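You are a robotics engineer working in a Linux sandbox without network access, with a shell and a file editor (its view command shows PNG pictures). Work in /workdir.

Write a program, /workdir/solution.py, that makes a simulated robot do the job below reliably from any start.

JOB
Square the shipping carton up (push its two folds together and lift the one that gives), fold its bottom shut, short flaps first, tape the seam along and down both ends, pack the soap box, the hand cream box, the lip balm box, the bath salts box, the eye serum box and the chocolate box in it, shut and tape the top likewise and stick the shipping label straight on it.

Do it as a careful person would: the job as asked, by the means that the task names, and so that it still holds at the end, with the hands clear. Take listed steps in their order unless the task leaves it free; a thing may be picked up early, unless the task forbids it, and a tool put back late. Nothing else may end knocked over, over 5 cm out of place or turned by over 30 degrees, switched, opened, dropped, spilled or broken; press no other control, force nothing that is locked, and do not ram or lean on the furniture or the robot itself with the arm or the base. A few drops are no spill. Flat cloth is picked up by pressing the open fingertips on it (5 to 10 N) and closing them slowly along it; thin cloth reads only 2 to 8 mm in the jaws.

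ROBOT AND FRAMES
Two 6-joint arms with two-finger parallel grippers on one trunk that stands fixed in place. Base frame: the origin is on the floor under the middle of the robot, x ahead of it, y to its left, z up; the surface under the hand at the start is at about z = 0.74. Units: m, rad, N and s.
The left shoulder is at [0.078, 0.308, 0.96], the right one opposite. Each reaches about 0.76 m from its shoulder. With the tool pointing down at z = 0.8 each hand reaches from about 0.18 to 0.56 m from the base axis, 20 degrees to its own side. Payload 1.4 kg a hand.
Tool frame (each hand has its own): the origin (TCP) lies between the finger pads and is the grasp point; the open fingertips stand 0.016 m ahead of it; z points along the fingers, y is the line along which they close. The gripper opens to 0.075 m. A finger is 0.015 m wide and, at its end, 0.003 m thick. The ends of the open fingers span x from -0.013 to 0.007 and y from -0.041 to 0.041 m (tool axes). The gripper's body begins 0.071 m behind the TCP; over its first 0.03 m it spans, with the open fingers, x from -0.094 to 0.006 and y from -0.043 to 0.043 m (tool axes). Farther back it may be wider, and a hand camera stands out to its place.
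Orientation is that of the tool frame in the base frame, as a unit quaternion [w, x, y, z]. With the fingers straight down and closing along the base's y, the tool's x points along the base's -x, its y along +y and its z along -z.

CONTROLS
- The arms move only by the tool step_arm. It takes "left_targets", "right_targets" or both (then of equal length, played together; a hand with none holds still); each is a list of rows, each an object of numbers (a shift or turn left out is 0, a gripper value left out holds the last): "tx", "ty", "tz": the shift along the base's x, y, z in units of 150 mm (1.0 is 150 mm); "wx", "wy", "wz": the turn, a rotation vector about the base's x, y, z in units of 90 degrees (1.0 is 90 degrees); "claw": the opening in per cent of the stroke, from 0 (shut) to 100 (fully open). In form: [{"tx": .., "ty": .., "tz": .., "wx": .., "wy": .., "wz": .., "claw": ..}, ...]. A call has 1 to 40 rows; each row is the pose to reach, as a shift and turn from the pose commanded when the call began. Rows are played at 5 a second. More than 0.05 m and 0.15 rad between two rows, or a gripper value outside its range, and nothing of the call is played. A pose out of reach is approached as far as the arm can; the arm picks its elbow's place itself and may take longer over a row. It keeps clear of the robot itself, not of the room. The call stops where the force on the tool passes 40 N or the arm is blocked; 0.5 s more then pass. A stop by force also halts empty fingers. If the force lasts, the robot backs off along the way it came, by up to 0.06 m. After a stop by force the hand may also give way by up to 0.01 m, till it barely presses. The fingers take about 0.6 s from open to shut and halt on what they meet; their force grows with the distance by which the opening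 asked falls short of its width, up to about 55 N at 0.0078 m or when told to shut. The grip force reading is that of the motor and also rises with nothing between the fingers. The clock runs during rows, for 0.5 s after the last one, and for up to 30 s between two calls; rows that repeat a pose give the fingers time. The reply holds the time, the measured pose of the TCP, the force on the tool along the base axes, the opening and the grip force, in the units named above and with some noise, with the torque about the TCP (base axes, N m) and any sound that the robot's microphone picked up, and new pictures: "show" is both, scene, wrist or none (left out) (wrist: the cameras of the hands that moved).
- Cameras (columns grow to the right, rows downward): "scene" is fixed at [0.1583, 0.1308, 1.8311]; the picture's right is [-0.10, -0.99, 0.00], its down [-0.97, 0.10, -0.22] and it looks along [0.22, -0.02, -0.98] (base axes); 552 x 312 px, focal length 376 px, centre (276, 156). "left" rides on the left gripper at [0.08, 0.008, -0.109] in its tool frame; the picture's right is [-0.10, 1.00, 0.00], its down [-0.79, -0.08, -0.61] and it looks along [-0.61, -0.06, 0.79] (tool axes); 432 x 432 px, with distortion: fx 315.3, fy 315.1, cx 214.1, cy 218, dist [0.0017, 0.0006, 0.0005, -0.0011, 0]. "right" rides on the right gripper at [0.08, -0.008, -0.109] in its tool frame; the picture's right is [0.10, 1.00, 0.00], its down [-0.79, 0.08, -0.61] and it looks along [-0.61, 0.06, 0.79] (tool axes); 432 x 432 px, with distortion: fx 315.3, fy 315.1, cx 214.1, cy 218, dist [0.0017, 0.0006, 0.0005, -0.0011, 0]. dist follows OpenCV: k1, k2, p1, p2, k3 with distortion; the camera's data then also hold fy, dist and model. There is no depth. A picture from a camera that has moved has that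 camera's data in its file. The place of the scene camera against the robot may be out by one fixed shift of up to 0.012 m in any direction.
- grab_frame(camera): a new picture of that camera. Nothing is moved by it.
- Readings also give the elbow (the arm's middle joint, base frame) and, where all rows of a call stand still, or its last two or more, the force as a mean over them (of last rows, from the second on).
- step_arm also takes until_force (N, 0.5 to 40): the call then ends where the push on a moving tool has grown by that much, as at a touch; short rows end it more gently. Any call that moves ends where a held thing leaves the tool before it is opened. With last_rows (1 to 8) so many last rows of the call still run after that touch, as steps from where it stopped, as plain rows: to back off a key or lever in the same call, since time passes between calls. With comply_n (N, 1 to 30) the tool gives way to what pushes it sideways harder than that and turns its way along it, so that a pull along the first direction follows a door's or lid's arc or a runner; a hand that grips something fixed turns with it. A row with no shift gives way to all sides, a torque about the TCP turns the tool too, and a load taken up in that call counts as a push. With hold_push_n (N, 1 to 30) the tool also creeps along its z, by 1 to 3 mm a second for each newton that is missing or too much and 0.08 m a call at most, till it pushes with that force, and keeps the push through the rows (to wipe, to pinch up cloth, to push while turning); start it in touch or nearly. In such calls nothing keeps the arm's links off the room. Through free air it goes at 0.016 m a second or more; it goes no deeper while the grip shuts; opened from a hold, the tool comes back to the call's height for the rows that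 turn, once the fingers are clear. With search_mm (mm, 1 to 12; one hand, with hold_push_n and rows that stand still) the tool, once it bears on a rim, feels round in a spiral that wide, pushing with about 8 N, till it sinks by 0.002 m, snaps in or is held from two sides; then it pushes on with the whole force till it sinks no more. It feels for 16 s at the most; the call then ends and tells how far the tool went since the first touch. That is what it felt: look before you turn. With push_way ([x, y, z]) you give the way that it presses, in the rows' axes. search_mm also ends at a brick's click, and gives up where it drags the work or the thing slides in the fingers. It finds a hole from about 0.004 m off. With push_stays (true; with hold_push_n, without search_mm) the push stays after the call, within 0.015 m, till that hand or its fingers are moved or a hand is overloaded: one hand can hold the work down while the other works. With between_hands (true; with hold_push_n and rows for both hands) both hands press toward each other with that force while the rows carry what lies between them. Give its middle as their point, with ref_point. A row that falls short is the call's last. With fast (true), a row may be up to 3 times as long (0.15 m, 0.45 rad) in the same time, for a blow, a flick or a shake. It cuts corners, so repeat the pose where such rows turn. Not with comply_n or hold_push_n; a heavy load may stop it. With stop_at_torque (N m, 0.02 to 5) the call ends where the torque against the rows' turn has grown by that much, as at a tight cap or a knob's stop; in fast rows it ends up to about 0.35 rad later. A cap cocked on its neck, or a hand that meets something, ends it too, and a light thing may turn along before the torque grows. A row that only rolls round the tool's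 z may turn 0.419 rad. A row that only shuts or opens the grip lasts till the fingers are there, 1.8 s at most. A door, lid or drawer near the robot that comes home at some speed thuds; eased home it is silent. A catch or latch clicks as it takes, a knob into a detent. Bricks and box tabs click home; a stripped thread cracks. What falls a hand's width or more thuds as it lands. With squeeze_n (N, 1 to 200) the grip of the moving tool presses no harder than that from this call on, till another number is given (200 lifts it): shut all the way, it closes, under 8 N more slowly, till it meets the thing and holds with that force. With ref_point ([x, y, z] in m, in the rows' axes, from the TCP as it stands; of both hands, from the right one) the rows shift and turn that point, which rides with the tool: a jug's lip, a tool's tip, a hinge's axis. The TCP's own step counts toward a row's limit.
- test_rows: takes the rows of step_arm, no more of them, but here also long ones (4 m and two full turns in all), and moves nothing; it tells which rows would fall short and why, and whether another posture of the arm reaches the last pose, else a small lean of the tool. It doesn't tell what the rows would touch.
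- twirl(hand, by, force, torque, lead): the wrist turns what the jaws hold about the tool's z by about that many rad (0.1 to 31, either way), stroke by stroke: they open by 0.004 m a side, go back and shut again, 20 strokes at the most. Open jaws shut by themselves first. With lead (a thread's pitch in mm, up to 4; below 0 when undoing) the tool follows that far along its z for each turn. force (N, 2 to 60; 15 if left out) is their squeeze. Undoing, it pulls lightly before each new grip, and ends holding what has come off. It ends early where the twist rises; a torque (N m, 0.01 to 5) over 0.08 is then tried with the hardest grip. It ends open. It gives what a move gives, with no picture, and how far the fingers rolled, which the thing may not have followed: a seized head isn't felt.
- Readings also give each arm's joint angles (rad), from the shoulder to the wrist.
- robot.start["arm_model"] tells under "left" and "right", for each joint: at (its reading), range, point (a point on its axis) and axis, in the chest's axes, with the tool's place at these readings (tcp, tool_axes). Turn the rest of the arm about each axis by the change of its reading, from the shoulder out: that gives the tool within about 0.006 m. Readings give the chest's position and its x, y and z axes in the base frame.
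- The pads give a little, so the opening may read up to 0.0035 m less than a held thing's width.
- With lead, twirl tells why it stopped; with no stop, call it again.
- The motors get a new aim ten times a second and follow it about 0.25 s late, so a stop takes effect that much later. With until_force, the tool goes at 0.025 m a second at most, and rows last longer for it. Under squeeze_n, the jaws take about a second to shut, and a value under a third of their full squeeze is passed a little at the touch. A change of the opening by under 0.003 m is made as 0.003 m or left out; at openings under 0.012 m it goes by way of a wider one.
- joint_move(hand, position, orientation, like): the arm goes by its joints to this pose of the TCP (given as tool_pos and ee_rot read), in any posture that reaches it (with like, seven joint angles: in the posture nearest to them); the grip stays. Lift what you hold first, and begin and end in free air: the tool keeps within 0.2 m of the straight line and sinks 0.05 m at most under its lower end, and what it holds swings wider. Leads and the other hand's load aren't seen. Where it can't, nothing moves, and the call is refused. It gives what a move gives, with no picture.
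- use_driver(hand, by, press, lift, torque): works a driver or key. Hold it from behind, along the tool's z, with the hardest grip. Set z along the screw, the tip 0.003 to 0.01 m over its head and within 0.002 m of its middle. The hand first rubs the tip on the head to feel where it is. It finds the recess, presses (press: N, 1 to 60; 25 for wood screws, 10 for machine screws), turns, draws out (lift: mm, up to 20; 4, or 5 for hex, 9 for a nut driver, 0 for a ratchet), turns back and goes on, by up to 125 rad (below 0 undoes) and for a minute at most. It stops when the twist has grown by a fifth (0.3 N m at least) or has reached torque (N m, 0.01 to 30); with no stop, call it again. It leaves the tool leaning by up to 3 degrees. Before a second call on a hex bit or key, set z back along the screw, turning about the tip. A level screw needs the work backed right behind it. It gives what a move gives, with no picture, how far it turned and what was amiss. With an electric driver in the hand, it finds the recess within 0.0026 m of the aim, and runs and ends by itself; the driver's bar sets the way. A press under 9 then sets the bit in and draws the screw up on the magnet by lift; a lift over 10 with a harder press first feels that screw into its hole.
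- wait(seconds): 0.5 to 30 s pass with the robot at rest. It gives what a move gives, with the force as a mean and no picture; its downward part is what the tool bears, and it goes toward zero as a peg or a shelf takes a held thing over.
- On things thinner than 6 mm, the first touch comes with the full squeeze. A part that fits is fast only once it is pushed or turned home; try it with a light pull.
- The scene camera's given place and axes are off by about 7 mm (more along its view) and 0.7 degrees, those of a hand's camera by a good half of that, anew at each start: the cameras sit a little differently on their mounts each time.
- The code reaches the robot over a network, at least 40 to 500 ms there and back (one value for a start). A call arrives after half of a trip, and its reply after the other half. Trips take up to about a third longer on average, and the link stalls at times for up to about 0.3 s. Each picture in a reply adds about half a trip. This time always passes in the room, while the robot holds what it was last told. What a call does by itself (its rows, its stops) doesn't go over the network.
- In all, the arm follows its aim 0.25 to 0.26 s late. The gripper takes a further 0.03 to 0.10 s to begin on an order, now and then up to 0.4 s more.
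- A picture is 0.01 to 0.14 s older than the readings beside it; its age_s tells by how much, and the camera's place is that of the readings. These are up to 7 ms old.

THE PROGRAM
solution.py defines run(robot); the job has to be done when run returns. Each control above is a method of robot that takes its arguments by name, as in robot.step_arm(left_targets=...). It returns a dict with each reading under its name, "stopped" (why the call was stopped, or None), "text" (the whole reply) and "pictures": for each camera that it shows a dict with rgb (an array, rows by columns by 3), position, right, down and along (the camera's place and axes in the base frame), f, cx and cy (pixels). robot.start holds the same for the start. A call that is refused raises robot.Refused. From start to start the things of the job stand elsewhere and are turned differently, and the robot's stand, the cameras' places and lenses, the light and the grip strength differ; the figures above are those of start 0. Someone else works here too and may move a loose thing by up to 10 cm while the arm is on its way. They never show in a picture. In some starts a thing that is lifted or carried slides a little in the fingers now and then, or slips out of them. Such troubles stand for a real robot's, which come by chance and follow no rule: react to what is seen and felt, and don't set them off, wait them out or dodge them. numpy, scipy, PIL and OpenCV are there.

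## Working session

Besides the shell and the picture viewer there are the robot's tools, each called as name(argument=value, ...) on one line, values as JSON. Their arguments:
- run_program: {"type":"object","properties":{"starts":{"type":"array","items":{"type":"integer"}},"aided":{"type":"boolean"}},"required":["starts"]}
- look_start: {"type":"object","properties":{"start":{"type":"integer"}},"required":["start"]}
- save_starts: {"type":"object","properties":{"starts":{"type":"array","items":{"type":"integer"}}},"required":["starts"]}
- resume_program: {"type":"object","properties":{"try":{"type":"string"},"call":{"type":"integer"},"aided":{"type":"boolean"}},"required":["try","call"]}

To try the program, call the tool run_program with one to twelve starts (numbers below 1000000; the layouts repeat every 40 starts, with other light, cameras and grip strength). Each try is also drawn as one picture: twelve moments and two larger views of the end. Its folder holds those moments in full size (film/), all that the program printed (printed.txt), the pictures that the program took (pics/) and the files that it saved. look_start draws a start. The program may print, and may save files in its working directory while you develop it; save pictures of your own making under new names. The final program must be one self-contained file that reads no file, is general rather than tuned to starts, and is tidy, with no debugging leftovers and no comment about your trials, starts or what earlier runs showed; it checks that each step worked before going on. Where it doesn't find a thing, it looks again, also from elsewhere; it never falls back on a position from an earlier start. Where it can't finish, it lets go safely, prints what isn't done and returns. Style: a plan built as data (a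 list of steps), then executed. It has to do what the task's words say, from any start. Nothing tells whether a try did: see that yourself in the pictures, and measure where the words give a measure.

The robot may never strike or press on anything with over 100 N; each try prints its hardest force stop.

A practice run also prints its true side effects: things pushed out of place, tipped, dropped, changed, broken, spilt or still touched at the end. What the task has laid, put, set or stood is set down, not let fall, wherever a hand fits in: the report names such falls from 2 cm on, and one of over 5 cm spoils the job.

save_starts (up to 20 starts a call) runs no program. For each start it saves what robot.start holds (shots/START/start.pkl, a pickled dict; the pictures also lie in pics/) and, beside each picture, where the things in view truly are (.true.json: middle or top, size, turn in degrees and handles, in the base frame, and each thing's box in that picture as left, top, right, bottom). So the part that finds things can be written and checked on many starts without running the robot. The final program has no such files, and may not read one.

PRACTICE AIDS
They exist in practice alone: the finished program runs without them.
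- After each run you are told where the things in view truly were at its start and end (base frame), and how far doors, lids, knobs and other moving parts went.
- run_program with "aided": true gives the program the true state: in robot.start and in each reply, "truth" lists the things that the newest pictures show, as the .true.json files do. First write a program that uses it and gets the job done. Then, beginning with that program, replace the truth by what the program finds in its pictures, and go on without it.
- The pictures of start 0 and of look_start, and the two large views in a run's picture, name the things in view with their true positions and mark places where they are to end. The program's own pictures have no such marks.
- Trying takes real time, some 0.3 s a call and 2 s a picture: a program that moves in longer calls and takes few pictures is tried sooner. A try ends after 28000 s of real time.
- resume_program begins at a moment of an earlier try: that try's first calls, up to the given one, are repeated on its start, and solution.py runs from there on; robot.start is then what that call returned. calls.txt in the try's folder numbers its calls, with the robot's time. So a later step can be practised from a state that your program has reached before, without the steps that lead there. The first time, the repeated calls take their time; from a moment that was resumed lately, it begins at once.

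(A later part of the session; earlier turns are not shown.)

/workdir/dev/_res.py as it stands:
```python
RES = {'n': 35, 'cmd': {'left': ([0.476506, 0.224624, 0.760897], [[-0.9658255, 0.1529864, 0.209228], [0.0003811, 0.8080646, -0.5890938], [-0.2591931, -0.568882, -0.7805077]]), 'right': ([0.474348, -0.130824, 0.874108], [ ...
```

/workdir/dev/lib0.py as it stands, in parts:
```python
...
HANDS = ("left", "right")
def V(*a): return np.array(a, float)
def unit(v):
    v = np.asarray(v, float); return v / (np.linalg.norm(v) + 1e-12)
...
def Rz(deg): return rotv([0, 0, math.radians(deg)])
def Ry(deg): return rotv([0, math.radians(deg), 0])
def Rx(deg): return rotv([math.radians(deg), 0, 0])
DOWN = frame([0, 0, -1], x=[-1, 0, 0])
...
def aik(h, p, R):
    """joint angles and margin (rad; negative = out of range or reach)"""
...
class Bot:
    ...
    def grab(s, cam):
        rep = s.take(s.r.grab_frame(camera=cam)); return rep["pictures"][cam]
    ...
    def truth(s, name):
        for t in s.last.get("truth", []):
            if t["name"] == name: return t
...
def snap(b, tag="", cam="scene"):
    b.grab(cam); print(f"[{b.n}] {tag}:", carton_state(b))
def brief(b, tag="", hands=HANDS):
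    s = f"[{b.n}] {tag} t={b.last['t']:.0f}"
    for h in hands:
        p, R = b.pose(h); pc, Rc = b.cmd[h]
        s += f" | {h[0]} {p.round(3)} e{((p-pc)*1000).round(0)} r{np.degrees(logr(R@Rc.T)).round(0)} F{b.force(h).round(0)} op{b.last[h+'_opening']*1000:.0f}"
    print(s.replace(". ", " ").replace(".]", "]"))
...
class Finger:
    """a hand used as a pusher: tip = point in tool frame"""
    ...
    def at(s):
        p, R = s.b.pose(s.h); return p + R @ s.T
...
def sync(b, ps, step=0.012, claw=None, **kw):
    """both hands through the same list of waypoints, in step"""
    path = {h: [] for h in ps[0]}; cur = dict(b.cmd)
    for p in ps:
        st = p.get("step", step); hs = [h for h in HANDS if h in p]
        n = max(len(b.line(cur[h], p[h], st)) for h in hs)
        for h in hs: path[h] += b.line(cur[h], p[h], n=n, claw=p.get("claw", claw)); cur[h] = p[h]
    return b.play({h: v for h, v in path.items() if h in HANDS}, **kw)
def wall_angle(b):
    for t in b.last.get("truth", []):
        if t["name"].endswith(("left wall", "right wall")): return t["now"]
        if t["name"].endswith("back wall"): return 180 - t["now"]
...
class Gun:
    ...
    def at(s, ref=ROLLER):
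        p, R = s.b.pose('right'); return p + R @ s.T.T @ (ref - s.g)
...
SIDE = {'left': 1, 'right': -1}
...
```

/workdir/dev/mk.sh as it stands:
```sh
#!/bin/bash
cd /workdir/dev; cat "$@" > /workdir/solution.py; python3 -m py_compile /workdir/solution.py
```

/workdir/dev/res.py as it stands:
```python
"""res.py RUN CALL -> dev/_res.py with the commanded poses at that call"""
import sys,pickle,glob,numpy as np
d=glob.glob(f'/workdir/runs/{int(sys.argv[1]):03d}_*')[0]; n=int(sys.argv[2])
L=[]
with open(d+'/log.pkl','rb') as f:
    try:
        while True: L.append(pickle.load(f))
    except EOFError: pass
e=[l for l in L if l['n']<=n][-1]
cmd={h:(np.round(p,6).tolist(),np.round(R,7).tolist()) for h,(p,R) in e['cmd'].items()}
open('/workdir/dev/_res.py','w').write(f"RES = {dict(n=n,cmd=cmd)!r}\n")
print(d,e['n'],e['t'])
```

resume_program(try="030_start13", call=35, aided=true)

```text
start 13: the program ran to its end; ended at 83 s after 16 calls; force stops 0; side effects: order box back is still touched; picture: runs/032_start13/film.png
truly, at the start (base frame, m): shipping carton middle [0.485, 0.11, 0.742], turned -90.0 degrees; soap box middle [0.39, 0.31, 0.754], turned -86.0 degrees; shipping carton inside top [0.443, 0.11, 0.818], turned -90.0 degrees; hand cream box middle [0.39, 0.405, 0.755], turned -95.0 degrees; lip balm box middle [0.512, 0.31, 0.752], turned -93.0 degrees; bath salts box middle [0.512, 0.405, 0.756], turned -84.0 degrees; eye serum box middle [0.634, 0.31, 0.756], turned -88.0 degrees; chocolate box middle [0.634, 0.405, 0.751], turned -94.0 degrees; shipping label middle [0.47, -0.41, 0.815], turned -90.0 degrees; shipping carton back bottom flap middle [0.399, -0.04, 0.751], turned to 0.0 degrees (shut 90.0, open 0.0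); shipping carton front bottom flap middle [0.399, 0.11, 0.742], turned to 0.0 degrees (shut 90.0, open 0.0); shipping carton left bottom flap middle [0.403, 0.145, 0.748], turned to 0.0 degrees (shut 90.0, open 0.0); shipping carton back wall middle [0.485, -0.04, 0.751], turned to 178.0 degrees (shut 90.0, open 0.0); shipping carton left wall middle [0.485, 0.145, 0.748], turned to 2.0 degrees (shut 90.0, open 0.0); shipping carton back top flap middle [0.571, -0.04, 0.751], turned to 0.0 degrees (shut 90.0, open 0.0); shipping carton front top flap middle [0.571, 0.11, 0.742], turned to 0.0 degrees (shut 90.0, open 0.0)
truly, at the end (base frame, m): shipping carton middle [0.44, 0.199, 0.742], turned -93.0 degrees; soap box middle [0.39, 0.34, 0.754], turned -91.0 degrees; hand cream box middle [0.39, 0.405, 0.755], turned -95.0 degrees; lip balm box middle [0.512, 0.322, 0.752], turned -94.0 degrees; bath salts box middle [0.512, 0.405, 0.756], turned -84.0 degrees; eye serum box middle [0.634, 0.31, 0.756], turned -88.0 degrees; chocolate box middle [0.634, 0.405, 0.751], turned -94.0 degrees; shipping label middle [0.47, -0.41, 0.815], turned -90.0 degrees; shipping carton back wall middle [0.434, 0.099, 0.857], turned to 132.2 degrees (shut 90.0, open 0.0); shipping carton left wall middle [0.443, 0.26, 0.801], turned to 47.8 degrees (shut 90.0, open 0.0); shipping carton back bottom flap middle [0.348, 0.103, 0.857], turned to 0.0 degrees (shut 90.0, open 0.0); shipping carton left bottom flap middle [0.36, 0.264, 0.8], turned to 0.1 degrees (shut 90.0, open 0.0); shipping carton back top flap middle [0.521, 0.095, 0.857], turned to 0.0 degrees (shut 90.0, open 0.0); shipping carton left top flap middle [0.525, 0.256, 0.801], turned to 0.0 degrees (shut 90.0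, open 0.0); shipping carton front bottom flap middle [0.353, 0.204, 0.742], turned to 0.8 degrees (shut 90.0, open 0.0); shipping carton right wall middle [0.431, 0.038, 0.798], turned to 47.8 degrees (shut 90.0, open 0.0)
truly, parts that move: shipping carton back bottom flap turns from 90 (shut) to 0 (open) degrees: 0 at the start, 0 to 0 on the way, 0 at the end; shipping carton front bottom flap turns from 90 (shut) to 0 (open) degrees: 0 at the start, 0 to 0.8 on the way, 0.8 at the end; shipping carton left bottom flap turns from 90 (shut) to 0 (open) degrees: 0 at the start, 0 to 0.1 on the way, 0.1 at the end; shipping carton back wall turns from 90 (shut) to 0 (open) degrees: 178 at the start, 99.5 to 178 on the way, 132.2 at the end; shipping carton left wall turns from 90 (shut) to 0 (open) degrees: 2 at the start, 2 to 80.5 on the way, 47.8 at the end; shipping carton back top flap turns from 90 (shut) to 0 (open) degrees: 0 at the start, 0 to 0 on the way, 0 at the end; shipping carton front top flap turns from 90 (shut) to 0 (open) degrees: 0 at the start, 0 to 0 on the way, 0 at the end; shipping carton right wall turns from 90 (shut) to 0 (open) degrees: 80.5 at the start, 47.8 to 80.5 on the way, 47.8 at the end
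[38] held t=73 | l [0.475 0.197 0.833] e[13 20 -0] r[ 2 -1  4] F[1 7 1] op0 | r [ 0.474 -0.055  0.831] e[ 13 -19  -7] r[-1  1 -5] F[ 1 -7 -1] op0
[39] : C[0.483, 0.086, 0.742] yaw -89.0 tilt 0 Bb=0 Bt=0 Bw=102.5 Lb=0 Lt=0 Lw=77.5 Rb=0.2 Rt=-0 Rw=77.5
[40] turned t=74 | l [0.459 0.18  0.871] e[ 3  5 -9] r[1 1 1] F[-1  1 -1] op0 | r [ 0.459 -0.049  0.875] e[ 5 -8 -9] r[-1  1 -2] F[-0 -1 -1] op0
[41] : C[0.468, 0.087, 0.789] yaw -95.0 tilt 18 Bt=0 Bw=125.4 Fb=0.2 Lb=0 Lt=0 Lw=54.6 Rb=0.2 Rt=-0 Rw=54.6
[42] turned t=76 | l [0.446 0.173 0.91 ] e[ 0  5 -6] r[1 0 1] F[ 0  1 -1] op0 | r [ 0.442 -0.054  0.912] e[-1 -4 -8] r[-1  0 -1] F[ 3 -0 -1] op0
[43] : C[0.444, 0.094, 0.776] yaw -93.0 tilt 17 Bb=0 Bt=0 Bw=122.6 Lb=0 Lt=0 Lw=57.4 Rb=0.2 Rt=-0 Rw=57.4
[44] turned t=77 | l [0.434 0.161 0.929] e[-1 -1  1] r[-0 -0  0] F[-1 -0 -0] op0 | r [ 0.433 -0.058  0.929] e[-1 -0 -0] r[-0 -0  0] F[-3 -0  2] op0
[45] : C[0.44, 0.107, 0.742] yaw -93.0 tilt 0 Bb=0 Bt=0 Bw=103 Lb=0 Lw=77 Rb=0.2 Rt=-0 Rw=77
[46] turned t=79 | l [0.426 0.156 0.915] e[-0  1  2] r[-0 -1  0] F[-1 -1  0] op0 | r [ 0.424 -0.068  0.915] e[-1 -1  1] r[-0 -0  0] F[-3  0  1] op0
[47] : C[0.44, 0.107, 0.742] yaw -93.0 tilt 0 Bb=0 Bt=0 Bw=103 Lb=0 Lw=77 Rb=0.2 Rt=-0 Rw=77
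[48] turned t=80 | l [0.427 0.148 0.909] e[ 6 -3 20] r[-4 -2  2] F[-2 -2  5] op0 | r [ 0.421 -0.072  0.894] e[ 1 -1  3] r[-0 -1 -0] F[ 2 -0 -0] op0
[49] : C[0.44, 0.107, 0.742] yaw -93.0 tilt 0 Bb=0 Bt=0 Bw=109 Lb=0 Lw=71 Rb=0.2 Rt=-0 Rw=71
[50] down t=82 | l [0.424 0.188 0.877] e[ 1 -5  8] r[-1 -0  0] F[-2 -2  1] op0 | r [ 0.423 -0.112  0.871] e[0 2 2] r[ 0  0 -0] F[-2  1 -0] op0
[51] : C[0.44, 0.199, 0.742] yaw -93.0 tilt 0 Bb=0 Bt=0 Bw=132.2 Fb=0.8 Lb=0.1 Lt=0 Lw=47.8 Rw=47.8
```

```bash
cd /workdir/dev
cat > e16.py <<'E'
def erect(b, c, yaw, goal, xo=-0.02, look=lambda *a: None):
    Y = Rz(yaw); P = lambda y, z: V(c[0], c[1], 0) + Y @ V(xo, y, z)
    L = Finger(b, 'left', Y @ Ry(-15) @ Rx(-35) @ DOWN); R = Finger(b, 'right', Y @ Ry(-20) @ Rx(6) @ DOWN)
    sync(b, [dict(left=L(P(0.128, 0.83)), right=R(P(-0.278, 0.83)), step=0.035), dict(left=L(P(0.128, 0.757)), right=R(P(-0.278, 0.757)), step=0.02), dict(left=L(P(0.128, 0.733)), right=R(P(-0.278, 0.733)), step=0.005)], claw=0)
    zl = L.at()[2]; zr = R.at()[2]
    def push(F, up, w=0):
        A, C = P(0.113, zl + up), P(-0.268, zr + 0.001); d = unit(C - A)
        return dict(left=L(A, F * d - V(0, 0, w)), right=R(C, -F * d - V(0, 0, 1)))
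    sync(b, [dict(left=L(P(0.128, zl + 0.003)), right=R(P(-0.278, zr + 0.005))), push(3, 0, 2), push(21, 0, 2)])
    sync(b, [push(21, 0.022)], step=0.006); look('lift')
    def hold(m, psi, span, rise, F, pl, pr, ll, lr):
        Z = Rz(psi); d = Z @ V(0, span, rise); u = unit(d)
        return dict(left=L(m + d / 2, -F * u, R=Z @ Ry(-pl) @ Rx(-ll) @ DOWN), right=R(m - d / 2, F * u, R=Z @ Ry(-pr) @ Rx(lr) @ DOWN))
    m0 = P(-0.0775, 0); m1 = V(goal[0] + 0.02, goal[1], 0)
    def shape(al, be, F, pitch=None):
        a, e = math.radians(al), math.radians(be); k = min(1, max(0, (al + be - 35) / 100))
        A = V(0.2215 * math.cos(a) + 0.003, zl + 0.2215 * math.sin(a)); C = V(-0.149 * math.cos(e) - 0.006, zr - 0.004 + 0.149 * math.sin(e))
        m = m0 + (m1 - m0) * k + V(0, 0, (A[1] + C[1]) / 2)
        return hold(m, yaw * (1 - k), A[0] - C[0], A[1] - C[1], F, pitch or 15 + 25 * k, pitch or 20 + 20 * k, 35 + 7 * k, 6 + 36 * k)
    sync(b, [shape(11, 4, 21), shape(11, 12, 15), shape(10, 25, 11)], step=0.008); look('25')
    sync(b, [shape(15, 42, 7), shape(27, 58, 5), shape(38, 78, 5), shape(42, 93, 6), shape(42, 93, 8, 62)], step=0.015); look('135')
    g = V(goal[0], goal[1], 0); air = lambda m, z, psi, span, F, p: hold(m + V(0, 0, z), psi, span, 0, F, p, p, 42, 42)
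    sync(b, [air(m1, 0.93, 0, 0.16, 8, 55), air(m1, 0.965, 0, 0.16, 8, 35)], step=0.02); look('air1')
    sync(b, [air(g, 0.965, 0, 0.16, 8, 10)], step=0.02); look('air2')
    sync(b, [air(g, 0.935, 0, 0.16, 8, -10), air(g, 0.905, 0, 0.16, 8, -20)], step=0.02); look('air3')
    sync(b, [air(g, 0.885, 15, 0.16, 7, -15), air(g, 0.88, 38, 0.16, 6, -10)], step=0.012); look('down')
    sync(b, [air(g, 0.882, 40, 0.22, 2, 0), air(g, 0.882, 33, 0.29, 0, 0), air(g, 0.89, 30, 0.35, 0, 0)], step=0.015); look('free')
def run(robot):
    b = Bot(robot); t = b.truth('shipping carton')
    def look(tag): brief(b, tag); snap(b)
    erect(b, t['centre'], t['yaw'] + 90, (0.42, 0.04), look=look)
E
./mk.sh lib0.py e16.py
```

```text
(no output)
```

run_program(starts=[13], aided=true)

```text
start 13: the program ran to its end; ended at 24 s after 18 calls; force stops 0; side effects: order box is still touched; order box left is still touched; order box back is still touched; picture: runs/033_start13/film.png
truly, at the start (base frame, m): shipping carton middle [0.485, 0.11, 0.742], turned -90.0 degrees; soap box middle [0.39, 0.31, 0.754], turned -86.0 degrees; shipping carton inside top [0.443, 0.11, 0.818], turned -90.0 degrees; hand cream box middle [0.39, 0.405, 0.755], turned -95.0 degrees; lip balm box middle [0.512, 0.31, 0.752], turned -93.0 degrees; bath salts box middle [0.512, 0.405, 0.756], turned -84.0 degrees; eye serum box middle [0.634, 0.31, 0.756], turned -88.0 degrees; chocolate box middle [0.634, 0.405, 0.751], turned -94.0 degrees; shipping label middle [0.47, -0.41, 0.815], turned -90.0 degrees; shipping carton back bottom flap middle [0.399, -0.04, 0.751], turned to 0.0 degrees (shut 90.0, open 0.0); shipping carton front bottom flap middle [0.399, 0.11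, 0.742], turned to 0.0 degrees (shut 90.0, open 0.0); shipping carton left bottom flap middle [0.403, 0.145, 0.748], turned to 0.0 degrees (shut 90.0, open 0.0); shipping carton back wall middle [0.485, -0.04, 0.751], turned to 178.0 degrees (shut 90.0, open 0.0); shipping carton left wall middle [0.485, 0.145, 0.748], turned to 2.0 degrees (shut 90.0, open 0.0); shipping carton back top flap middle [0.571, -0.04, 0.751], turned to 0.0 degrees (shut 90.0, open 0.0); shipping carton front top flap middle [0.571, 0.11, 0.742], turned to 0.0 degrees (shut 90.0, open 0.0)
truly, at the end (base frame, m): shipping carton middle [0.405, 0.023, 0.967], turned -74.0 degrees; soap box middle [0.39, 0.31, 0.754], turned -86.0 degrees; shipping carton inside top [0.462, -0.011, 0.911], turned -74.0 degrees; hand cream box middle [0.39, 0.405, 0.755], turned -95.0 degrees; lip balm box middle [0.512, 0.31, 0.752], turned -93.0 degrees; bath salts box middle [0.512, 0.405, 0.756], turned -84.0 degrees; eye serum box middle [0.634, 0.31, 0.756], turned -88.0 degrees; chocolate box middle [0.634, 0.405, 0.751], turned -94.0 degrees; shipping label middle [0.47, -0.41, 0.815], turned -90.0 degrees; shipping carton right wall middle [0.43, -0.054, 0.963], turned to 135.0 degrees (shut 90.0, open 0.0); shipping carton right bottom flap middle [0.508, -0.028, 0.967], turned to 0.2 degrees (shut 90.0, open 0.0); shipping carton left wall middle [0.383, 0.109, 0.819], turned to 135.0 degrees (shut 90.0, open 0.0); shipping carton left bottom flap middle [0.461, 0.135, 0.823], turned to 0.0 degrees (shut 90.0, open 0.0); shipping carton back wall middle [0.408, 0.033, 0.815], turned to 45.0 degrees (shut 90.0, open 0.0); shipping carton front bottom flap middle [0.487, 0.049, 0.971], turned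 to 0.3 degrees (shut 90.0, open 0.0); shipping carton back bottom flap middle [0.49, 0.06, 0.819], turned to 1.2 degrees (shut 90.0, open 0.0)
truly, parts that move: shipping carton back bottom flap turns from 90 (shut) to 0 (open) degrees: 0 at the start, 0 to 1.3 on the way, 1.2 at the end; shipping carton front bottom flap turns from 90 (shut) to 0 (open) degrees: 0 at the start, 0 to 0.3 on the way, 0.3 at the end; shipping carton left bottom flap turns from 90 (shut) to 0 (open) degrees: 0 at the start, 0 to 0 on the way, 0 at the end; shipping carton back wall turns from 90 (shut) to 0 (open) degrees: 178 at the start, 45 to 178 on the way, 45 at the end; shipping carton left wall turns from 90 (shut) to 0 (open) degrees: 2 at the start, 2 to 135 on the way, 135 at the end; shipping carton back top flap turns from 90 (shut) to 0 (open) degrees: 0 at the start, 0 to 0 on the way, 0 at the end; shipping carton front top flap turns from 90 (shut) to 0 (open) degrees: 0 at the start, 0 to 0 on the way, 0 at the end; shipping carton left top flap turns from 90 (shut) to 0 (open) degrees: 0 at the start, 0 to 0 on the way, 0 at the end
0.458 0.216 0.799] e[  8  39 -17] r[ 8 -1  3] F[-2  8  0] op0 | r [ 0.463 -0.137  0.82 ] e[  2 -49 -15] r[-9  1 -4] F[-1 -8  0] op0
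[6] : C[0.486, 0.102, 0.762] yaw -89.0 tilt 11 Bb=0 Bw=146.1 Lb=0 Lt=0 Lw=33.9 Rb=0.2
[7] 135 t=16 | l [0.424 0.127 0.899] e[10 20 -9] r[2 1 5] F[1 6 0] op0 | r [ 0.428 -0.047  0.903] e[ 13 -23 -11] r[-3  1 -6] F[ 0 -5  2] op0
[8] : C[0.462, 0.037, 0.816] yaw -87.0 tilt 43 Bb=0 Bw=45 Fb=0.3 Lb=0 Lt=0 Lw=135 Rw=135
[9] air1 t=18 | l [0.43  0.125 0.975] e[  9  21 -13] r[5 0 4] F[-3  6 -1] op0 | r [ 0.429 -0.048  0.974] e[  6 -25 -18] r[-5  1 -5] F[-2 -6 -2] op0
[10] : C[0.368, 0.033, 0.987] yaw -124.0 tilt 117 Bb=0 Bw=45 Fb=0.3 Lb=0 Lt=0 Lw=135 Rb=0.2 Rt=-0
[11] air2 t=20 | l [0.418 0.126 0.978] e[  6  20 -13] r[ 5 -1  2] F[-3  6 -1] op0 | r [ 0.415 -0.047  0.977] e[  4 -22 -16] r[-5  0 -3] F[-5 -7 -2] op0
[12] : C[0.38, 0.034, 1.027] yaw -101.0 tilt 136 Bb=0 Bw=45 Fb=0.3 Lb=0 Lw=135 Rb=0.2 Rt=-0 Rw=135
[13] air3 t=21 | l [0.424 0.127 0.92 ] e[ 1 22 -9] r[ 5 -1 -0] F[-4  6 -1] op0 | r [ 0.424 -0.047  0.919] e[  3 -21 -10] r[-5 -0 -0] F[-5 -7 -2] op0
[14] : C[0.416, 0.036, 0.985] yaw -76.0 tilt 136 Bb=1.3 Bw=45 Fb=0.3 Lb=0 Lw=135 Rb=0.2 Rt=-0 Rw=135
  bias IK right [ 0.446 -0.047  0.896] [0.33 1.35 0.24 1.76 0.82 0.09] -0.22
  bias IK right [ 0.477 -0.03   0.892] [ 0.39  1.38  0.24  1.92  0.91 -0.34] -0.87
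  IK! right row 2/7 e=-0.2160 p=[ 0.437 -0.021  0.908] q=[0.36 1.34 0.24 1.75 0.73 0.11]
  [15] NOTE ['right hand out of reach, approached as far as the arm can: row 3 (row 3: joint 4 at its end (1 is at the shoul']
[15] down t=23 | l [0.411 0.123 0.908] e[0 0 0] r[0 0 0] F[3 5 3] op0 | r [ 0.463 -0.038  0.899] e[0 0 0] r[0 0 0] F[ 5 -4 -2] op0
[16] : C[0.41, 0.025, 0.965] yaw -75.0 tilt 139 Bb=1.2 Bw=45 Fb=0.3 Lb=0 Lw=135 Rb=0.2 Rt=-0 Rw=135
  bias IK right [ 0.498 -0.052  0.894] [ 0.34  1.35  0.24  1.86  0.89 -0.47] -0.78
  bias IK right [ 0.505 -0.091  0.894] [ 0.25  1.35  0.24  1.83  0.88 -0.42] -0.62
  bias IK right [ 0.513 -0.121  0.902] [ 0.19  1.33  0.24  1.86  0.89 -0.44] -0.61
  IK! right row 0/12 e=-0.1297 p=[ 0.469 -0.04   0.899] q=[0.32 1.33 0.24 1.66 0.79 0.04]
  [17] NOTE ['right hand out of reach, approached as far as the arm can: row 1 (row 1: joint 4 at its end (1 is at the shoul']
[17] free t=24 | l [0.4   0.121 0.912] e[0 0 0] r[0 0 0] F[2 7 4] op0 | r [ 0.459 -0.039  0.895] e[0 0 0] r[0 0 0] F[ 5 -3 -2] op0
[18] : C[0.405, 0.023, 0.967] yaw -74.0 tilt 139 Bb=1.2 Bw=45 Fb=0.3 Lb=0 Lw=135 Rb=0.2 Rt=-0 Rw=135
```

```bash
cd /workdir/dev
cat > t0.py <<'E'
exec(open('lib0.py').read())
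def tool(h,lean,pitch,roll):
    s=1 if h=='right' else -1
    return Ry(-pitch)@Rx(s*lean)@Rz(-s*roll)@DOWN
for c in ((0.36,-0.05),(0.36,0.05),(0.36,0.12),(0.42,-0.05),(0.42,0.04),(0.42,0.10),(0.42,0.16),(0.47,0.05)):
  out=''
  for lean in (42,52,62):
    for h in HANDS:
      s=1 if h=='right' else -1; best=(0,)
      for p in range(-40,31,5):
        for r in range(0,121,5):
          R=tool(h,lean,p,r); e=math.degrees(math.atan2(R[2,0],-R[0,0]))
          if e>best[0] and min(aik(h,V(c[0],c[1]-s*0.06,z)-0.016*R[:,2],R)[1] for z in (0.885,0.95))>0.08: best=(round(e),p,r)
      out+=f' {h[0]}{lean}:{best}'
  print(c,out)
E
python3 t0.py
```

```text
(0.36, -0.05)  l42:(123, -40, 85) r42:(142, -30, 105) l52:(117, -40, 80) r52:(144, -35, 105) l62:(108, -40, 70) r62:(152, -40, 110)
(0.36, 0.05)  l42:(142, -30, 105) r42:(123, -40, 85) l52:(144, -35, 105) r52:(117, -40, 80) l62:(152, -40, 110) r62:(108, -40, 70)
(0.36, 0.12)  l42:(151, -20, 120) r42:(101, -40, 70) l52:(146, -20, 120) r52:(94, -40, 60) l62:(143, -20, 120) r62:(81, -40, 45)
(0.42, -0.05)  l42:(113, -30, 85) r42:(132, -20, 105) l52:(124, -40, 85) r52:(134, -25, 105) l62:(113, -40, 75) r62:(142, -30, 110)
(0.42, 0.04)  l42:(125, -20, 100) r42:(120, -30, 90) l52:(139, -30, 105) r52:(130, -40, 90) l62:(142, -35, 105) r62:(119, -40, 80)
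(0.42, 0.1)  l42:(140, -15, 115) r42:(105, -30, 80) l52:(141, -20, 115) r52:(111, -40, 75) l62:(143, -20, 120) r62:(97, -40, 60)
(0.42, 0.16)  l42:(141, -10, 120) r42:(91, -30, 70) l52:(136, -10, 120) r52:(94, -40, 60) l62:(128, -5, 120) r62:(81, -40, 45)
(0.47, 0.05)  l42:(127, -15, 105) r42:(110, -20, 90) l52:(129, -20, 105) r52:(114, -30, 85) l62:(137, -25, 110) r62:(119, -40, 80)
```

```bash
cd /workdir/dev; python3 - <<'E'
s=open('e16.py').read()
i=s.index("    def hold("); j=s.index("def run(")
s=s[:i]+'''    def hold(m, psi, span, rise, F, pl, pr, ll, lr, roll=0, hy=None):
        d = Rz(psi) @ V(0, span, rise); u = unit(d); Z = Rz(psi if hy is None else hy)
        return dict(left=L(m + d / 2, -F * u, R=Z @ Ry(-pl) @ Rx(-ll) @ Rz(roll) @ DOWN), right=R(m - d / 2, F * u, R=Z @ Ry(-pr) @ Rx(lr) @ Rz(-roll) @ DOWN))
    m0 = P(-0.0775, 0); m1 = V(goal[0] + 0.01, goal[1], 0)
    def shape(al, be, F):
        a, e = math.radians(al), math.radians(be); k = min(1, max(0, (al + be - 35) / 100))
        A = V(0.2215 * math.cos(a) + 0.003, zl + 0.2215 * math.sin(a)); C = V(-0.149 * math.cos(e) - 0.006, zr - 0.004 + 0.149 * math.sin(e))
        m = m0 + (m1 - m0) * k + V(0, 0, (A[1] + C[1]) / 2)
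        return hold(m, yaw * (1 - k), A[0] - C[0], A[1] - C[1], F, 15 - 10 * k, 20 - 15 * k, 35 + 10 * k, 6 + 39 * k)
    sync(b, [shape(11, 4, 21), shape(11, 12, 15), shape(10, 25, 11)], step=0.008); look('25')
    sync(b, [shape(15, 42, 7), shape(27, 58, 5), shape(38, 78, 5), shape(42, 93, 6), shape(42, 93, 8)], step=0.015); look('135')
    g = V(goal[0], goal[1], 0); air = lambda m, z, F, p, r, psi=0, span=0.16: hold(m + V(0, 0, z), psi, span, 0, F, p, p, 45, 45, r, 0)
    sync(b, [air(m1, 0.92, 8, 5, 5), air(m1, 0.955, 8, 0, 30)], step=0.02); look('air1')
    sync(b, [air(g, 0.955, 8, -8, 55)], step=0.02); look('air2')
    sync(b, [air(g, 0.93, 8, -12, 70), air(g, 0.90, 8, -15, 78)], step=0.02); look('air3')
    sync(b, [air(g, 0.875, 8, -15, 78)], step=0.006); look('down')
    sync(b, [air(g, 0.88, 4, -8, 70, 20, 0.222), air(g, 0.88, 2.5, 0, 65, 34, 0.272)], step=0.012); look('90')
    sync(b, [air(g, 0.88, 0, 5, 60, 32, 0.30), air(g, 0.885, 0, 10, 55, 26, 0.35)], step=0.015); look('free')
'''+s[j:]
open('e16.py','w').write(s)
E
./mk.sh lib0.py e16.py
```

```text
(no output)
```

run_program(starts=[13], aided=true)

```text
start 13: the program ran to its end; ended at 27 s after 20 calls; force stops 0; side effects: none; picture: runs/034_start13/film.png
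truly, at the start (base frame, m): shipping carton middle [0.485, 0.11, 0.742], turned -90.0 degrees; soap box middle [0.39, 0.31, 0.754], turned -86.0 degrees; shipping carton inside top [0.443, 0.11, 0.818], turned -90.0 degrees; hand cream box middle [0.39, 0.405, 0.755], turned -95.0 degrees; lip balm box middle [0.512, 0.31, 0.752], turned -93.0 degrees; bath salts box middle [0.512, 0.405, 0.756], turned -84.0 degrees; eye serum box middle [0.634, 0.31, 0.756], turned -88.0 degrees; chocolate box middle [0.634, 0.405, 0.751], turned -94.0 degrees; shipping label middle [0.47, -0.41, 0.815], turned -90.0 degrees; shipping carton back bottom flap middle [0.399, -0.04, 0.751], turned to 0.0 degrees (shut 90.0, open 0.0); shipping carton front bottom flap middle [0.399, 0.11, 0.742], turned to 0.0 degrees (shut 90.0, open 0.0); shipping carton left bottom flap middle [0.403, 0.145, 0.748], turned to 0.0 degrees (shut 90.0, open 0.0); shipping carton back wall middle [0.485, -0.04, 0.751], turned to 178.0 degrees (shut 90.0, open 0.0); shipping carton left wall middle [0.485, 0.145, 0.748], turned to 2.0 degrees (shut 90.0, open 0.0); shipping carton back top flap middle [0.571, -0.04, 0.751], turned to 0.0 degrees (shut 90.0, open 0.0); shipping carton front top flap middle [0.571, 0.11, 0.742], turned to 0.0 degrees (shut 90.0, open 0.0)
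truly, at the end (base frame, m): shipping carton middle [0.317, 0.039, 0.864], turned -118.0 degrees; soap box middle [0.39, 0.31, 0.754], turned -86.0 degrees; shipping carton inside top [0.384, 0.002, 0.906], turned -118.0 degrees; hand cream box middle [0.39, 0.405, 0.755], turned -95.0 degrees; lip balm box middle [0.512, 0.31, 0.752], turned -93.0 degrees; bath salts box middle [0.512, 0.405, 0.756], turned -84.0 degrees; eye serum box middle [0.634, 0.31, 0.756], turned -88.0 degrees; chocolate box middle [0.634, 0.405, 0.751], turned -94.0 degrees; shipping label middle [0.47, -0.41, 0.815], turned -90.0 degrees; shipping carton back wall middle [0.457, -0.023, 0.864], turned to 85.4 degrees (shut 90.0, open 0.0); shipping carton back bottom flap middle [0.457, -0.023, 0.95], turned to 0.0 degrees (shut 90.0, open 0.0); shipping carton left wall middle [0.44, 0.106, 0.864], turned to 94.6 degrees (shut 90.0, open 0.0); shipping carton left bottom flap middle [0.44, 0.106, 0.946], turned to 0.0 degrees (shut 90.0, open 0.0); shipping carton back top flap middle [0.457, -0.023, 0.778], turned to 0.6 degrees (shut 90.0, open 0.0); shipping carton right wall middle [0.334, -0.091, 0.864], turned to 94.6 degrees (shut 90.0, open 0.0); shipping carton right bottom flap middle [0.334, -0.091, 0.946], turned to 0.0 degrees (shut 90.0, open 0.0)
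truly, parts that move: shipping carton back bottom flap turns from 90 (shut) to 0 (open) degrees: 0 at the start, 0 to 0 on the way, 0 at the end; shipping carton front bottom flap turns from 90 (shut) to 0 (open) degrees: 0 at the start, 0 to 0.1 on the way, 0.1 at the end; shipping carton left bottom flap turns from 90 (shut) to 0 (open) degrees: 0 at the start, 0 to 0 on the way, 0 at the end; shipping carton back wall turns from 90 (shut) to 0 (open) degrees: 178 at the start, 45 to 178 on the way, 85.4 at the end; shipping carton left wall turns from 90 (shut) to 0 (open) degrees: 2 at the start, 2 to 135 on the way, 94.6 at the end; shipping carton back top flap turns from 90 (shut) to 0 (open) degrees: 0 at the start, 0 to 0.6 on the way, 0.6 at the end; shipping carton front top flap turns from 90 (shut) to 0 (open) degrees: 0 at the start, 0 to 0 on the way, 0 at the end; shipping carton left top flap turns from 90 (shut) to 0 (open) degrees: 0 at the start, 0 to 0 on the way, 0 at the end
[3] lift t=9 | l [0.452 0.222 0.776] e[ 20  70 -35] r[16 -4  6] F[-2 16  0] op0 | r [ 0.462 -0.139  0.765] e[  1 -96 -38] r[-19   3 -10] F[  1 -18  -1] op0
[4] : C[0.482, 0.109, 0.751] yaw -88.0 tilt 5 Bb=0 Bw=173.4 Fb=0.1 Lb=0 Lt=0 Lw=6.6
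[5] 25 t=12 | l [0.458 0.216 0.798] e[  8  39 -17] r[ 8 -1  3] F[ 0 10 -1] op0 | r [ 0.463 -0.136  0.821] e[  2 -47 -14] r[-9  1 -4] F[ -3 -11   2] op0
[6] : C[0.486, 0.103, 0.762] yaw -89.0 tilt 11 Bb=0 Bw=145 Lb=0 Lt=0 Lw=35 Rb=0
[7] 135 t=16 | l [0.426 0.126 0.904] e[  3  17 -13] r[4 0 2] F[ 2  7 -1] op0 | r [ 0.428 -0.048  0.909] e[  5 -20  -8] r[-4 -0 -2] F[-1 -6 -0] op0
[8] : C[0.453, 0.036, 0.816] yaw -88.0 tilt 42 Bb=0 Bw=45 Lb=0 Lt=0 Lw=135 Rb=0 Rw=135
[9] air1 t=18 | l [0.428 0.127 0.968] e[  4  18 -11] r[ 5 -1  1] F[4 8 0] op0 | r [ 0.427 -0.05   0.963] e[  4 -21 -17] r[-5 -0 -2] F[-1 -8 -1] op0
[10] : C[0.412, 0.04, 0.871] yaw -116.0 tilt 54 Bb=0 Bw=45 Fb=0.1 Lb=0 Lt=0 Lw=135 Rt=-0 Rw=135
[11] air2 t=20 | l [0.422 0.13  0.966] e[  4  19 -13] r[ 5 -1  1] F[3 8 1] op0 | r [ 0.422 -0.051  0.966] e[  6 -20 -13] r[-5 -0 -2] F[ 3 -7  0] op0
[12] : C[0.368, 0.038, 0.89] yaw -130.0 tilt 70 Bb=0 Bw=45 Fb=0.1 Lb=0 Lt=0 Lw=135 Rb=0
[13] air3 t=21 | l [0.421 0.132 0.912] e[  1  20 -11] r[ 5 -1  0] F[-3  7 -1] op0 | r [ 0.425 -0.052  0.913] e[  6 -21 -12] r[-5  0 -2] F[-2 -8 -0] op0
[14] : C[0.347, 0.037, 0.871] yaw -133.0 tilt 89 Bb=0 Bw=45 Fb=0.1 Lb=0 Lw=135 Rb=0 Rw=135
[15] down t=23 | l [0.423 0.131 0.902] e[ 3 20  4] r[ 3 -0  1] F[-0 10  5] op0 | r [ 0.426 -0.052  0.903] e[  7 -21   3] r[-3  1 -2] F[ -1 -11   4] op0
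[16] : C[0.347, 0.036, 0.864] yaw -133.0 tilt 90 Bb=0 Bw=45 Fb=0.1 Lb=0 Lw=135 Rb=0 Rw=135
[17] 90 t=26 | l [0.349 0.16  0.894] e[-1 -0 -2] r[-0  1  0] F[ 0  0 -0] op0 | r [ 0.486 -0.075  0.896] e[-2  1  2] r[ 0  0 -0] F[-0 -0  0] op0
[18] : C[0.317, 0.039, 0.864] yaw -118.0 tilt 90 Bb=0 Bt=0.6 Bw=85.4 Fb=0.1 Lb=0 Lt=0 Lw=94.6
[19] free t=27 | l [0.34  0.208 0.895] e[-2 -1 -2] r[0 0 0] F[ 2  0 -0] op0 | r [ 0.495 -0.127  0.892] e[ 0  2 -4] r[-0  1 -0] F[1 1 0] op0
[20] : C[0.317, 0.039, 0.864] yaw -118.0 tilt 90 Bb=0 Bt=0.6 Bw=85.4 Lb=0 Lw=94.6 Rb=0
```

```bash
cd /workdir/dev
python3 - <<'E'
s=open('e16.py').read()
s=s.replace("p, p, 45, 45, r, 0)","p, p, 45, 45, r, psi * 0.45)")
i=s.index("    sync(b, [air(g, 0.93, 8, -12, 70)"); j=s.index("def run(")
s=s[:i]+'''    sync(b, [air(g, 0.93, 8, -12, 70), air(g, 0.905, 8, -12, 78), air(g, 0.897, 8, -2, 84, 34)], step=0.02); look('air3')
    sync(b, [air(g, 0.88, 8, -2, 84, 34)], step=0.006)
    sync(b, [air(g, 0.883, 2, 0, 80, 34, 0.18), air(g, 0.883, 0, 10, 70, 34, 0.30), air(g, 0.89, 0, 15, 55, 26, 0.35)], step=0.012); look('free')
def upright(b):
    for cam in ('scene', 'left', 'right'):
        b.grab(cam); T = {t['name'][16:]: t for t in b.last['truth'] if t['name'].startswith('shipping carton')}
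        if '' in T and 'back wall' in T: return (V(*T['']['centre']) + V(*T['back wall']['centre'])) / 2, T['']['yaw'] + 90
def shorts(b, c, yaw, zh, look, angles=((0, 30), (60, 90), (115, 135)), r=0.052):
    Y = Rz(yaw); F = {h: Finger(b, h, DOWN) for h in HANDS}
    def pose(ph, f, out=0, up=0):
        a = math.radians(ph); d = {}
        for h in HANDS:
            s = SIDE[h]; n = V(0, s * math.cos(a), math.sin(a))
            tip = V(c[0], c[1], zh + up) + Y @ (V(0, s * (0.11 - r * math.sin(a)), r * math.cos(a)) + n * (0.006 + out))
            d[h] = F[h](tip, -f * Y @ n, R=Y @ Ry(-25 + 0.08 * ph) @ Rx(-s * np.interp(ph, [0, 90, 135], [45, 35, 27])) @ DOWN)
        return d
    sync(b, [dict(pose(0, 0, 0.05), step=0.03), pose(0, 0)], claw=0)
    for aa in angles: sync(b, [pose(a, 6) for a in aa]); look(aa)
    sync(b, [pose(a, 0) for a in (110, 80, 50, 20)] + [pose(0, 0, 0.04, 0.02)], step=0.02); look('off')
'''+s[j:]+'''    c, yaw = upright(b); print(c, yaw)
    shorts(b, c, yaw, 0.912, look)
'''
s=s.replace("; look('lift')","").replace("; look('25')","").replace("; look('air1')","").replace("; look('air2')","")
open('e16.py','w').write(s)
E
./mk.sh lib0.py e16.py
```

```text
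(no output)
```

run_program(starts=[13], aided=true)

```text
start 13: the program crashed; ended at 27 s after 16 calls; force stops 0; side effects: none; picture: runs/035_start13/film.png
truly, at the start (base frame, m): shipping carton middle [0.485, 0.11, 0.742], turned -90.0 degrees; soap box middle [0.39, 0.31, 0.754], turned -86.0 degrees; shipping carton inside top [0.443, 0.11, 0.818], turned -90.0 degrees; hand cream box middle [0.39, 0.405, 0.755], turned -95.0 degrees; lip balm box middle [0.512, 0.31, 0.752], turned -93.0 degrees; bath salts box middle [0.512, 0.405, 0.756], turned -84.0 degrees; eye serum box middle [0.634, 0.31, 0.756], turned -88.0 degrees; chocolate box middle [0.634, 0.405, 0.751], turned -94.0 degrees; shipping label middle [0.47, -0.41, 0.815], turned -90.0 degrees; shipping carton back bottom flap middle [0.399, -0.04, 0.751], turned to 0.0 degrees (shut 90.0, open 0.0); shipping carton front bottom flap middle [0.399, 0.11, 0.742], turned to 0.0 degrees (shut 90.0, open 0.0); shipping carton left bottom flap middle [0.403, 0.145, 0.748], turned to 0.0 degrees (shut 90.0, open 0.0); shipping carton back wall middle [0.485, -0.04, 0.751], turned to 178.0 degrees (shut 90.0, open 0.0); shipping carton left wall middle [0.485, 0.145, 0.748], turned to 2.0 degrees (shut 90.0, open 0.0); shipping carton back top flap middle [0.571, -0.04, 0.751], turned to 0.0 degrees (shut 90.0, open 0.0); shipping carton front top flap middle [0.571, 0.11, 0.742], turned to 0.0 degrees (shut 90.0, open 0.0)
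truly, at the end (base frame, m): shipping carton middle [0.342, 0.038, 0.864], turned -95.0 degrees; soap box middle [0.39, 0.31, 0.754], turned -86.0 degrees; shipping carton inside top [0.419, 0.031, 0.906], turned -95.0 degrees; hand cream box middle [0.39, 0.405, 0.755], turned -95.0 degrees; lip balm box middle [0.512, 0.31, 0.752], turned -93.0 degrees; bath salts box middle [0.512, 0.405, 0.756], turned -84.0 degrees; eye serum box middle [0.634, 0.31, 0.756], turned -88.0 degrees; chocolate box middle [0.634, 0.405, 0.751], turned -94.0 degrees; shipping label middle [0.47, -0.41, 0.815], turned -90.0 degrees; shipping carton right wall middle [0.41, -0.069, 0.864], turned to 98.3 degrees (shut 90.0, open 0.0); shipping carton left wall middle [0.428, 0.154, 0.864], turned to 98.3 degrees (shut 90.0, open 0.0); shipping carton right bottom flap middle [0.41, -0.069, 0.946], turned to 0.1 degrees (shut 90.0, open 0.0); shipping carton left bottom flap middle [0.429, 0.153, 0.946], turned to 1.4 degrees (shut 90.0, open 0.0); shipping carton right top flap middle [0.41, -0.07, 0.782], turned to -1.3 degrees (shut 90.0, open 0.0); shipping carton left top flap middle [0.428, 0.154, 0.782], turned to 0.0 degrees (shut 90.0, open 0.0); shipping carton front bottom flap middle [0.343, 0.038, 0.95], turned to 0.1 degrees (shut 90.0, open 0.0)
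truly, parts that move: shipping carton back bottom flap turns from 90 (shut) to 0 (open) degrees: 0 at the start, -0.2 to 0 on the way, -0.2 at the end; shipping carton front bottom flap turns from 90 (shut) to 0 (open) degrees: 0 at the start, 0 to 0.1 on the way, 0.1 at the end; shipping carton left bottom flap turns from 90 (shut) to 0 (open) degrees: 0 at the start, 0 to 1.4 on the way, 1.4 at the end; shipping carton back wall turns from 90 (shut) to 0 (open) degrees: 178 at the start, 45 to 178 on the way, 45 at the end; shipping carton left wall turns from 90 (shut) to 0 (open) degrees: 2 at the start, 2 to 135 on the way, 98.3 at the end; shipping carton back top flap turns from 90 (shut) to 0 (open) degrees: 0 at the start, 0 to 0 on the way, 0 at the end; shipping carton front top flap turns from 90 (shut) to 0 (open) degrees: 0 at the start, 0 to 0 on the way, 0 at the end; shipping carton left top flap turns from 90 (shut) to 0 (open) degrees: 0 at the start, 0 to 0 on the way, 0 at the end
[5] 135 t=15 | l [0.426 0.127 0.905] e[  3  17 -13] r[4 0 2] F[-4  6 -1] op0 | r [ 0.428 -0.048  0.909] e[  5 -19  -9] r[-4 -0 -2] F[-3 -6  0] op0
[6] : C[0.454, 0.037, 0.816] yaw -88.0 tilt 43 Bb=0 Bw=45 Lb=0 Lt=0 Lw=135 Rb=0.1 Rw=135
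[9] air3 t=22 | l [0.372 0.122 0.897] e[-15  15 -31] r[5 7 2] F[-1  7 -2] op0 | r [ 0.465 -0.029  0.926] e[ 19 -14   9] r[ 1 -3 -3] F[-0 -7  2] op0
[10] : C[0.37, -0.002, 0.857] yaw -99.0 tilt 72 Bb=-0.2 Bw=45 Fb=0.1 Lb=1.4 Lt=0 Lw=135 Rb=0.1 Rt=-1.4
[12] free t=26 | l [0.336 0.208 0.898] e[-3  0 -3] r[0 0 0] F[-1 -0 -1] op0 | r [ 0.494 -0.129  0.898] e[-2  0 -3] r[-0  1 -0] F[ 4 -1 -0] op0
[13] : C[0.342, 0.038, 0.864] yaw -95.0 tilt 90 Fb=0.1 Lb=1.4 Lt=0 Lw=98.3 Rb=0.1 Rt=-1.3 Rw=98.3
Traceback (most recent call last):
  File "solution.py", line 331, in run
    c, yaw = upright(b); print(c, yaw)
    ^^^^^^
TypeError: cannot unpack non-iterable NoneType object
```

```bash
cd /workdir/dev; python3 - <<'E'
s=open('e16.py').read()
i=s.index("def upright"); j=s.index("def shorts")
s=s[:i]+'''def upright(b):
    for cam in ('scene', 'left', 'right'):
        b.grab(cam); T = {t['name'][16:]: t for t in b.last['truth'] if t['name'].startswith('shipping carton')}
        if '' in T and 'inside' in T:
            c = V(*T['inside']['top']); c[2] = T['']['centre'][2]; a = wall_angle(b) or 90; yaw = T['']['yaw'] + 90
            return c + Rz(yaw) @ V(0, -0.075 * math.cos(math.radians(a)), 0), (yaw + 90) % 180 - 90
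'''+s[j:]
i=s.index("def run(")
open('lib1.py','w').write(s[:i])
E
cat > e17.py <<'E'
def run(robot):
    b = Bot(robot)
    def look(tag): brief(b, tag); snap(b)
    c, yaw = upright(b); print(c, yaw)
    shorts(b, c, yaw, 0.912, look)
E
python3 res.py 35 13; ./mk.sh _res.py lib0.py lib1.py e17.py
```

```text
/workdir/runs/035_start13 12 26.0
```

resume_program(try="035_start13", call=13, aided=true)

```text
start 13: the program ran to its end; ended at 39 s after 10 calls; force stops 0; side effects: none; picture: runs/036_start13/film.png
truly, at the start (base frame, m): shipping carton middle [0.485, 0.11, 0.742], turned -90.0 degrees; soap box middle [0.39, 0.31, 0.754], turned -86.0 degrees; shipping carton inside top [0.443, 0.11, 0.818], turned -90.0 degrees; hand cream box middle [0.39, 0.405, 0.755], turned -95.0 degrees; lip balm box middle [0.512, 0.31, 0.752], turned -93.0 degrees; bath salts box middle [0.512, 0.405, 0.756], turned -84.0 degrees; eye serum box middle [0.634, 0.31, 0.756], turned -88.0 degrees; chocolate box middle [0.634, 0.405, 0.751], turned -94.0 degrees; shipping label middle [0.47, -0.41, 0.815], turned -90.0 degrees; shipping carton back bottom flap middle [0.399, -0.04, 0.751], turned to 0.0 degrees (shut 90.0, open 0.0); shipping carton front bottom flap middle [0.399, 0.11, 0.742], turned to 0.0 degrees (shut 90.0, open 0.0); shipping carton left bottom flap middle [0.403, 0.145, 0.748], turned to 0.0 degrees (shut 90.0, open 0.0); shipping carton back wall middle [0.485, -0.04, 0.751], turned to 178.0 degrees (shut 90.0, open 0.0); shipping carton left wall middle [0.485, 0.145, 0.748], turned to 2.0 degrees (shut 90.0, open 0.0); shipping carton back top flap middle [0.571, -0.04, 0.751], turned to 0.0 degrees (shut 90.0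, open 0.0); shipping carton front top flap middle [0.571, 0.11, 0.742], turned to 0.0 degrees (shut 90.0, open 0.0)
truly, at the end (base frame, m): shipping carton middle [0.366, 0.042, 0.864], turned -93.0 degrees; soap box middle [0.39, 0.31, 0.754], turned -86.0 degrees; shipping carton inside top [0.442, 0.038, 0.906], turned -93.0 degrees; hand cream box middle [0.39, 0.405, 0.755], turned -95.0 degrees; lip balm box middle [0.512, 0.31, 0.752], turned -93.0 degrees; bath salts box middle [0.512, 0.405, 0.756], turned -84.0 degrees; eye serum box middle [0.634, 0.31, 0.756], turned -88.0 degrees; chocolate box middle [0.634, 0.405, 0.751], turned -94.0 degrees; shipping label middle [0.47, -0.41, 0.815], turned -90.0 degrees; shipping carton right bottom flap middle [0.439, -0.038, 0.918], turned to 75.3 degrees (shut 90.0, open 0.0); shipping carton left bottom flap middle [0.446, 0.112, 0.919], turned to 74.2 degrees (shut 90.0, open 0.0); shipping carton right wall middle [0.436, -0.075, 0.864], turned to 89.1 degrees (shut 90.0, open 0.0); shipping carton left wall middle [0.449, 0.148, 0.864], turned to 89.1 degrees (shut 90.0, open 0.0); shipping carton front bottom flap middle [0.366, 0.042, 0.95], turned to 0.1 degrees (shut 90.0, open 0.0); shipping carton back bottom flap middle [0.52, 0.031, 0.95], turned to -1.2 degrees (shut 90.0, open 0.0); shipping carton right top flap middle [0.436, -0.076, 0.782], turned to -1.3 degrees (shut 90.0, open 0.0)
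truly, parts that move: shipping carton back bottom flap turns from 90 (shut) to 0 (open) degrees: 0 at the start, -1.2 to 0 on the way, -1.2 at the end; shipping carton front bottom flap turns from 90 (shut) to 0 (open) degrees: 0 at the start, 0 to 0.1 on the way, 0.1 at the end; shipping carton left bottom flap turns from 90 (shut) to 0 (open) degrees: 0 at the start, 0 to 140.1 on the way, 74.2 at the end; shipping carton back wall turns from 90 (shut) to 0 (open) degrees: 178 at the start, 45 to 178 on the way, 90.9 at the end; shipping carton left wall turns from 90 (shut) to 0 (open) degrees: 2 at the start, 2 to 135 on the way, 89.1 at the end; shipping carton back top flap turns from 90 (shut) to 0 (open) degrees: 0 at the start, 0 to 0 on the way, 0 at the end; shipping carton front top flap turns from 90 (shut) to 0 (open) degrees: 0 at the start, 0 to 3.9 on the way, 3.8 at the end; shipping carton left top flap turns from 90 (shut) to 0 (open) degrees: 0 at the start, 0 to 0 on the way, 0 at the end
[0.41994361 0.04178552 0.864     ] -5.0
[16] (0, 30) t=32 | l [0.418 0.14  0.972] e[ 5 11  6] r[ 1 -2  1] F[4 4 4] op0 | r [ 0.403 -0.056  0.974] e[  4 -10   7] r[-0 -1 -1] F[-2 -6  2] op0
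[17] : C[0.341, 0.045, 0.864] yaw -94.0 tilt 90 Bb=-0.2 Bw=89.7 Fb=0.1 Lb=25.2 Lw=90.3 Rt=-1.3 Rw=90.3
[18] (60, 90) t=34 | l [0.418 0.109 0.93 ] e[  6 -11  23] r[-4 -3 -1] F[ 1 -0  7] op0 | r [ 0.406 -0.026  0.926] e[11 15 25] r[ 5 -4  1] F[-2  0  3] op0
[19] : C[0.341, 0.045, 0.864] yaw -94.0 tilt 90 Bb=-0.6 Bw=89.7 Fb=0.1 Lb=87.1 Lw=90.3 Rb=98.4 Rw=90.3
[20] (115, 135) t=35 | l [0.42  0.126 0.892] e[  3 -18  19] r[-5 -2 -1] F[-2 -2  4] op0 | r [ 0.407 -0.04   0.895] e[12 26 29] r[ 7 -4  1] F[0 3 6] op0
[21] : C[0.341, 0.045, 0.864] yaw -94.0 tilt 90 Bw=89.7 Lb=140.1 Lt=0 Lw=90.3 Rb=140.1 Rt=-1.3 Rw=90.3
[22] off t=39 | l [0.428 0.209 0.993] e[-2  0 -2] r[ 0 -0  0] F[ 0 -0  0] op0 | r [ 0.401 -0.124  0.993] e[ 1  1 -1] r[-0  0 -0] F[3 1 0] op0
[23] : C[0.366, 0.042, 0.864] yaw -93.0 tilt 90 Bb=-1.2 Bw=90.9 Fb=0.1 Lb=74.2 Lt=0 Lw=89.1 Rb=75.3
```

```bash
cd /workdir; python3 - <<'E'
import cv2,glob,numpy as np
fs=sorted(glob.glob('runs/036*/pics/*_scene.png'))[-4:]
ims=[cv2.resize(cv2.imread(f)[40:240,190:390],None,fx=2,fy=2,interpolation=cv2.INTER_CUBIC) for f in fs]
cv2.imwrite('pics/m.png',np.hstack(ims))
E
```

```text
(no output)
```

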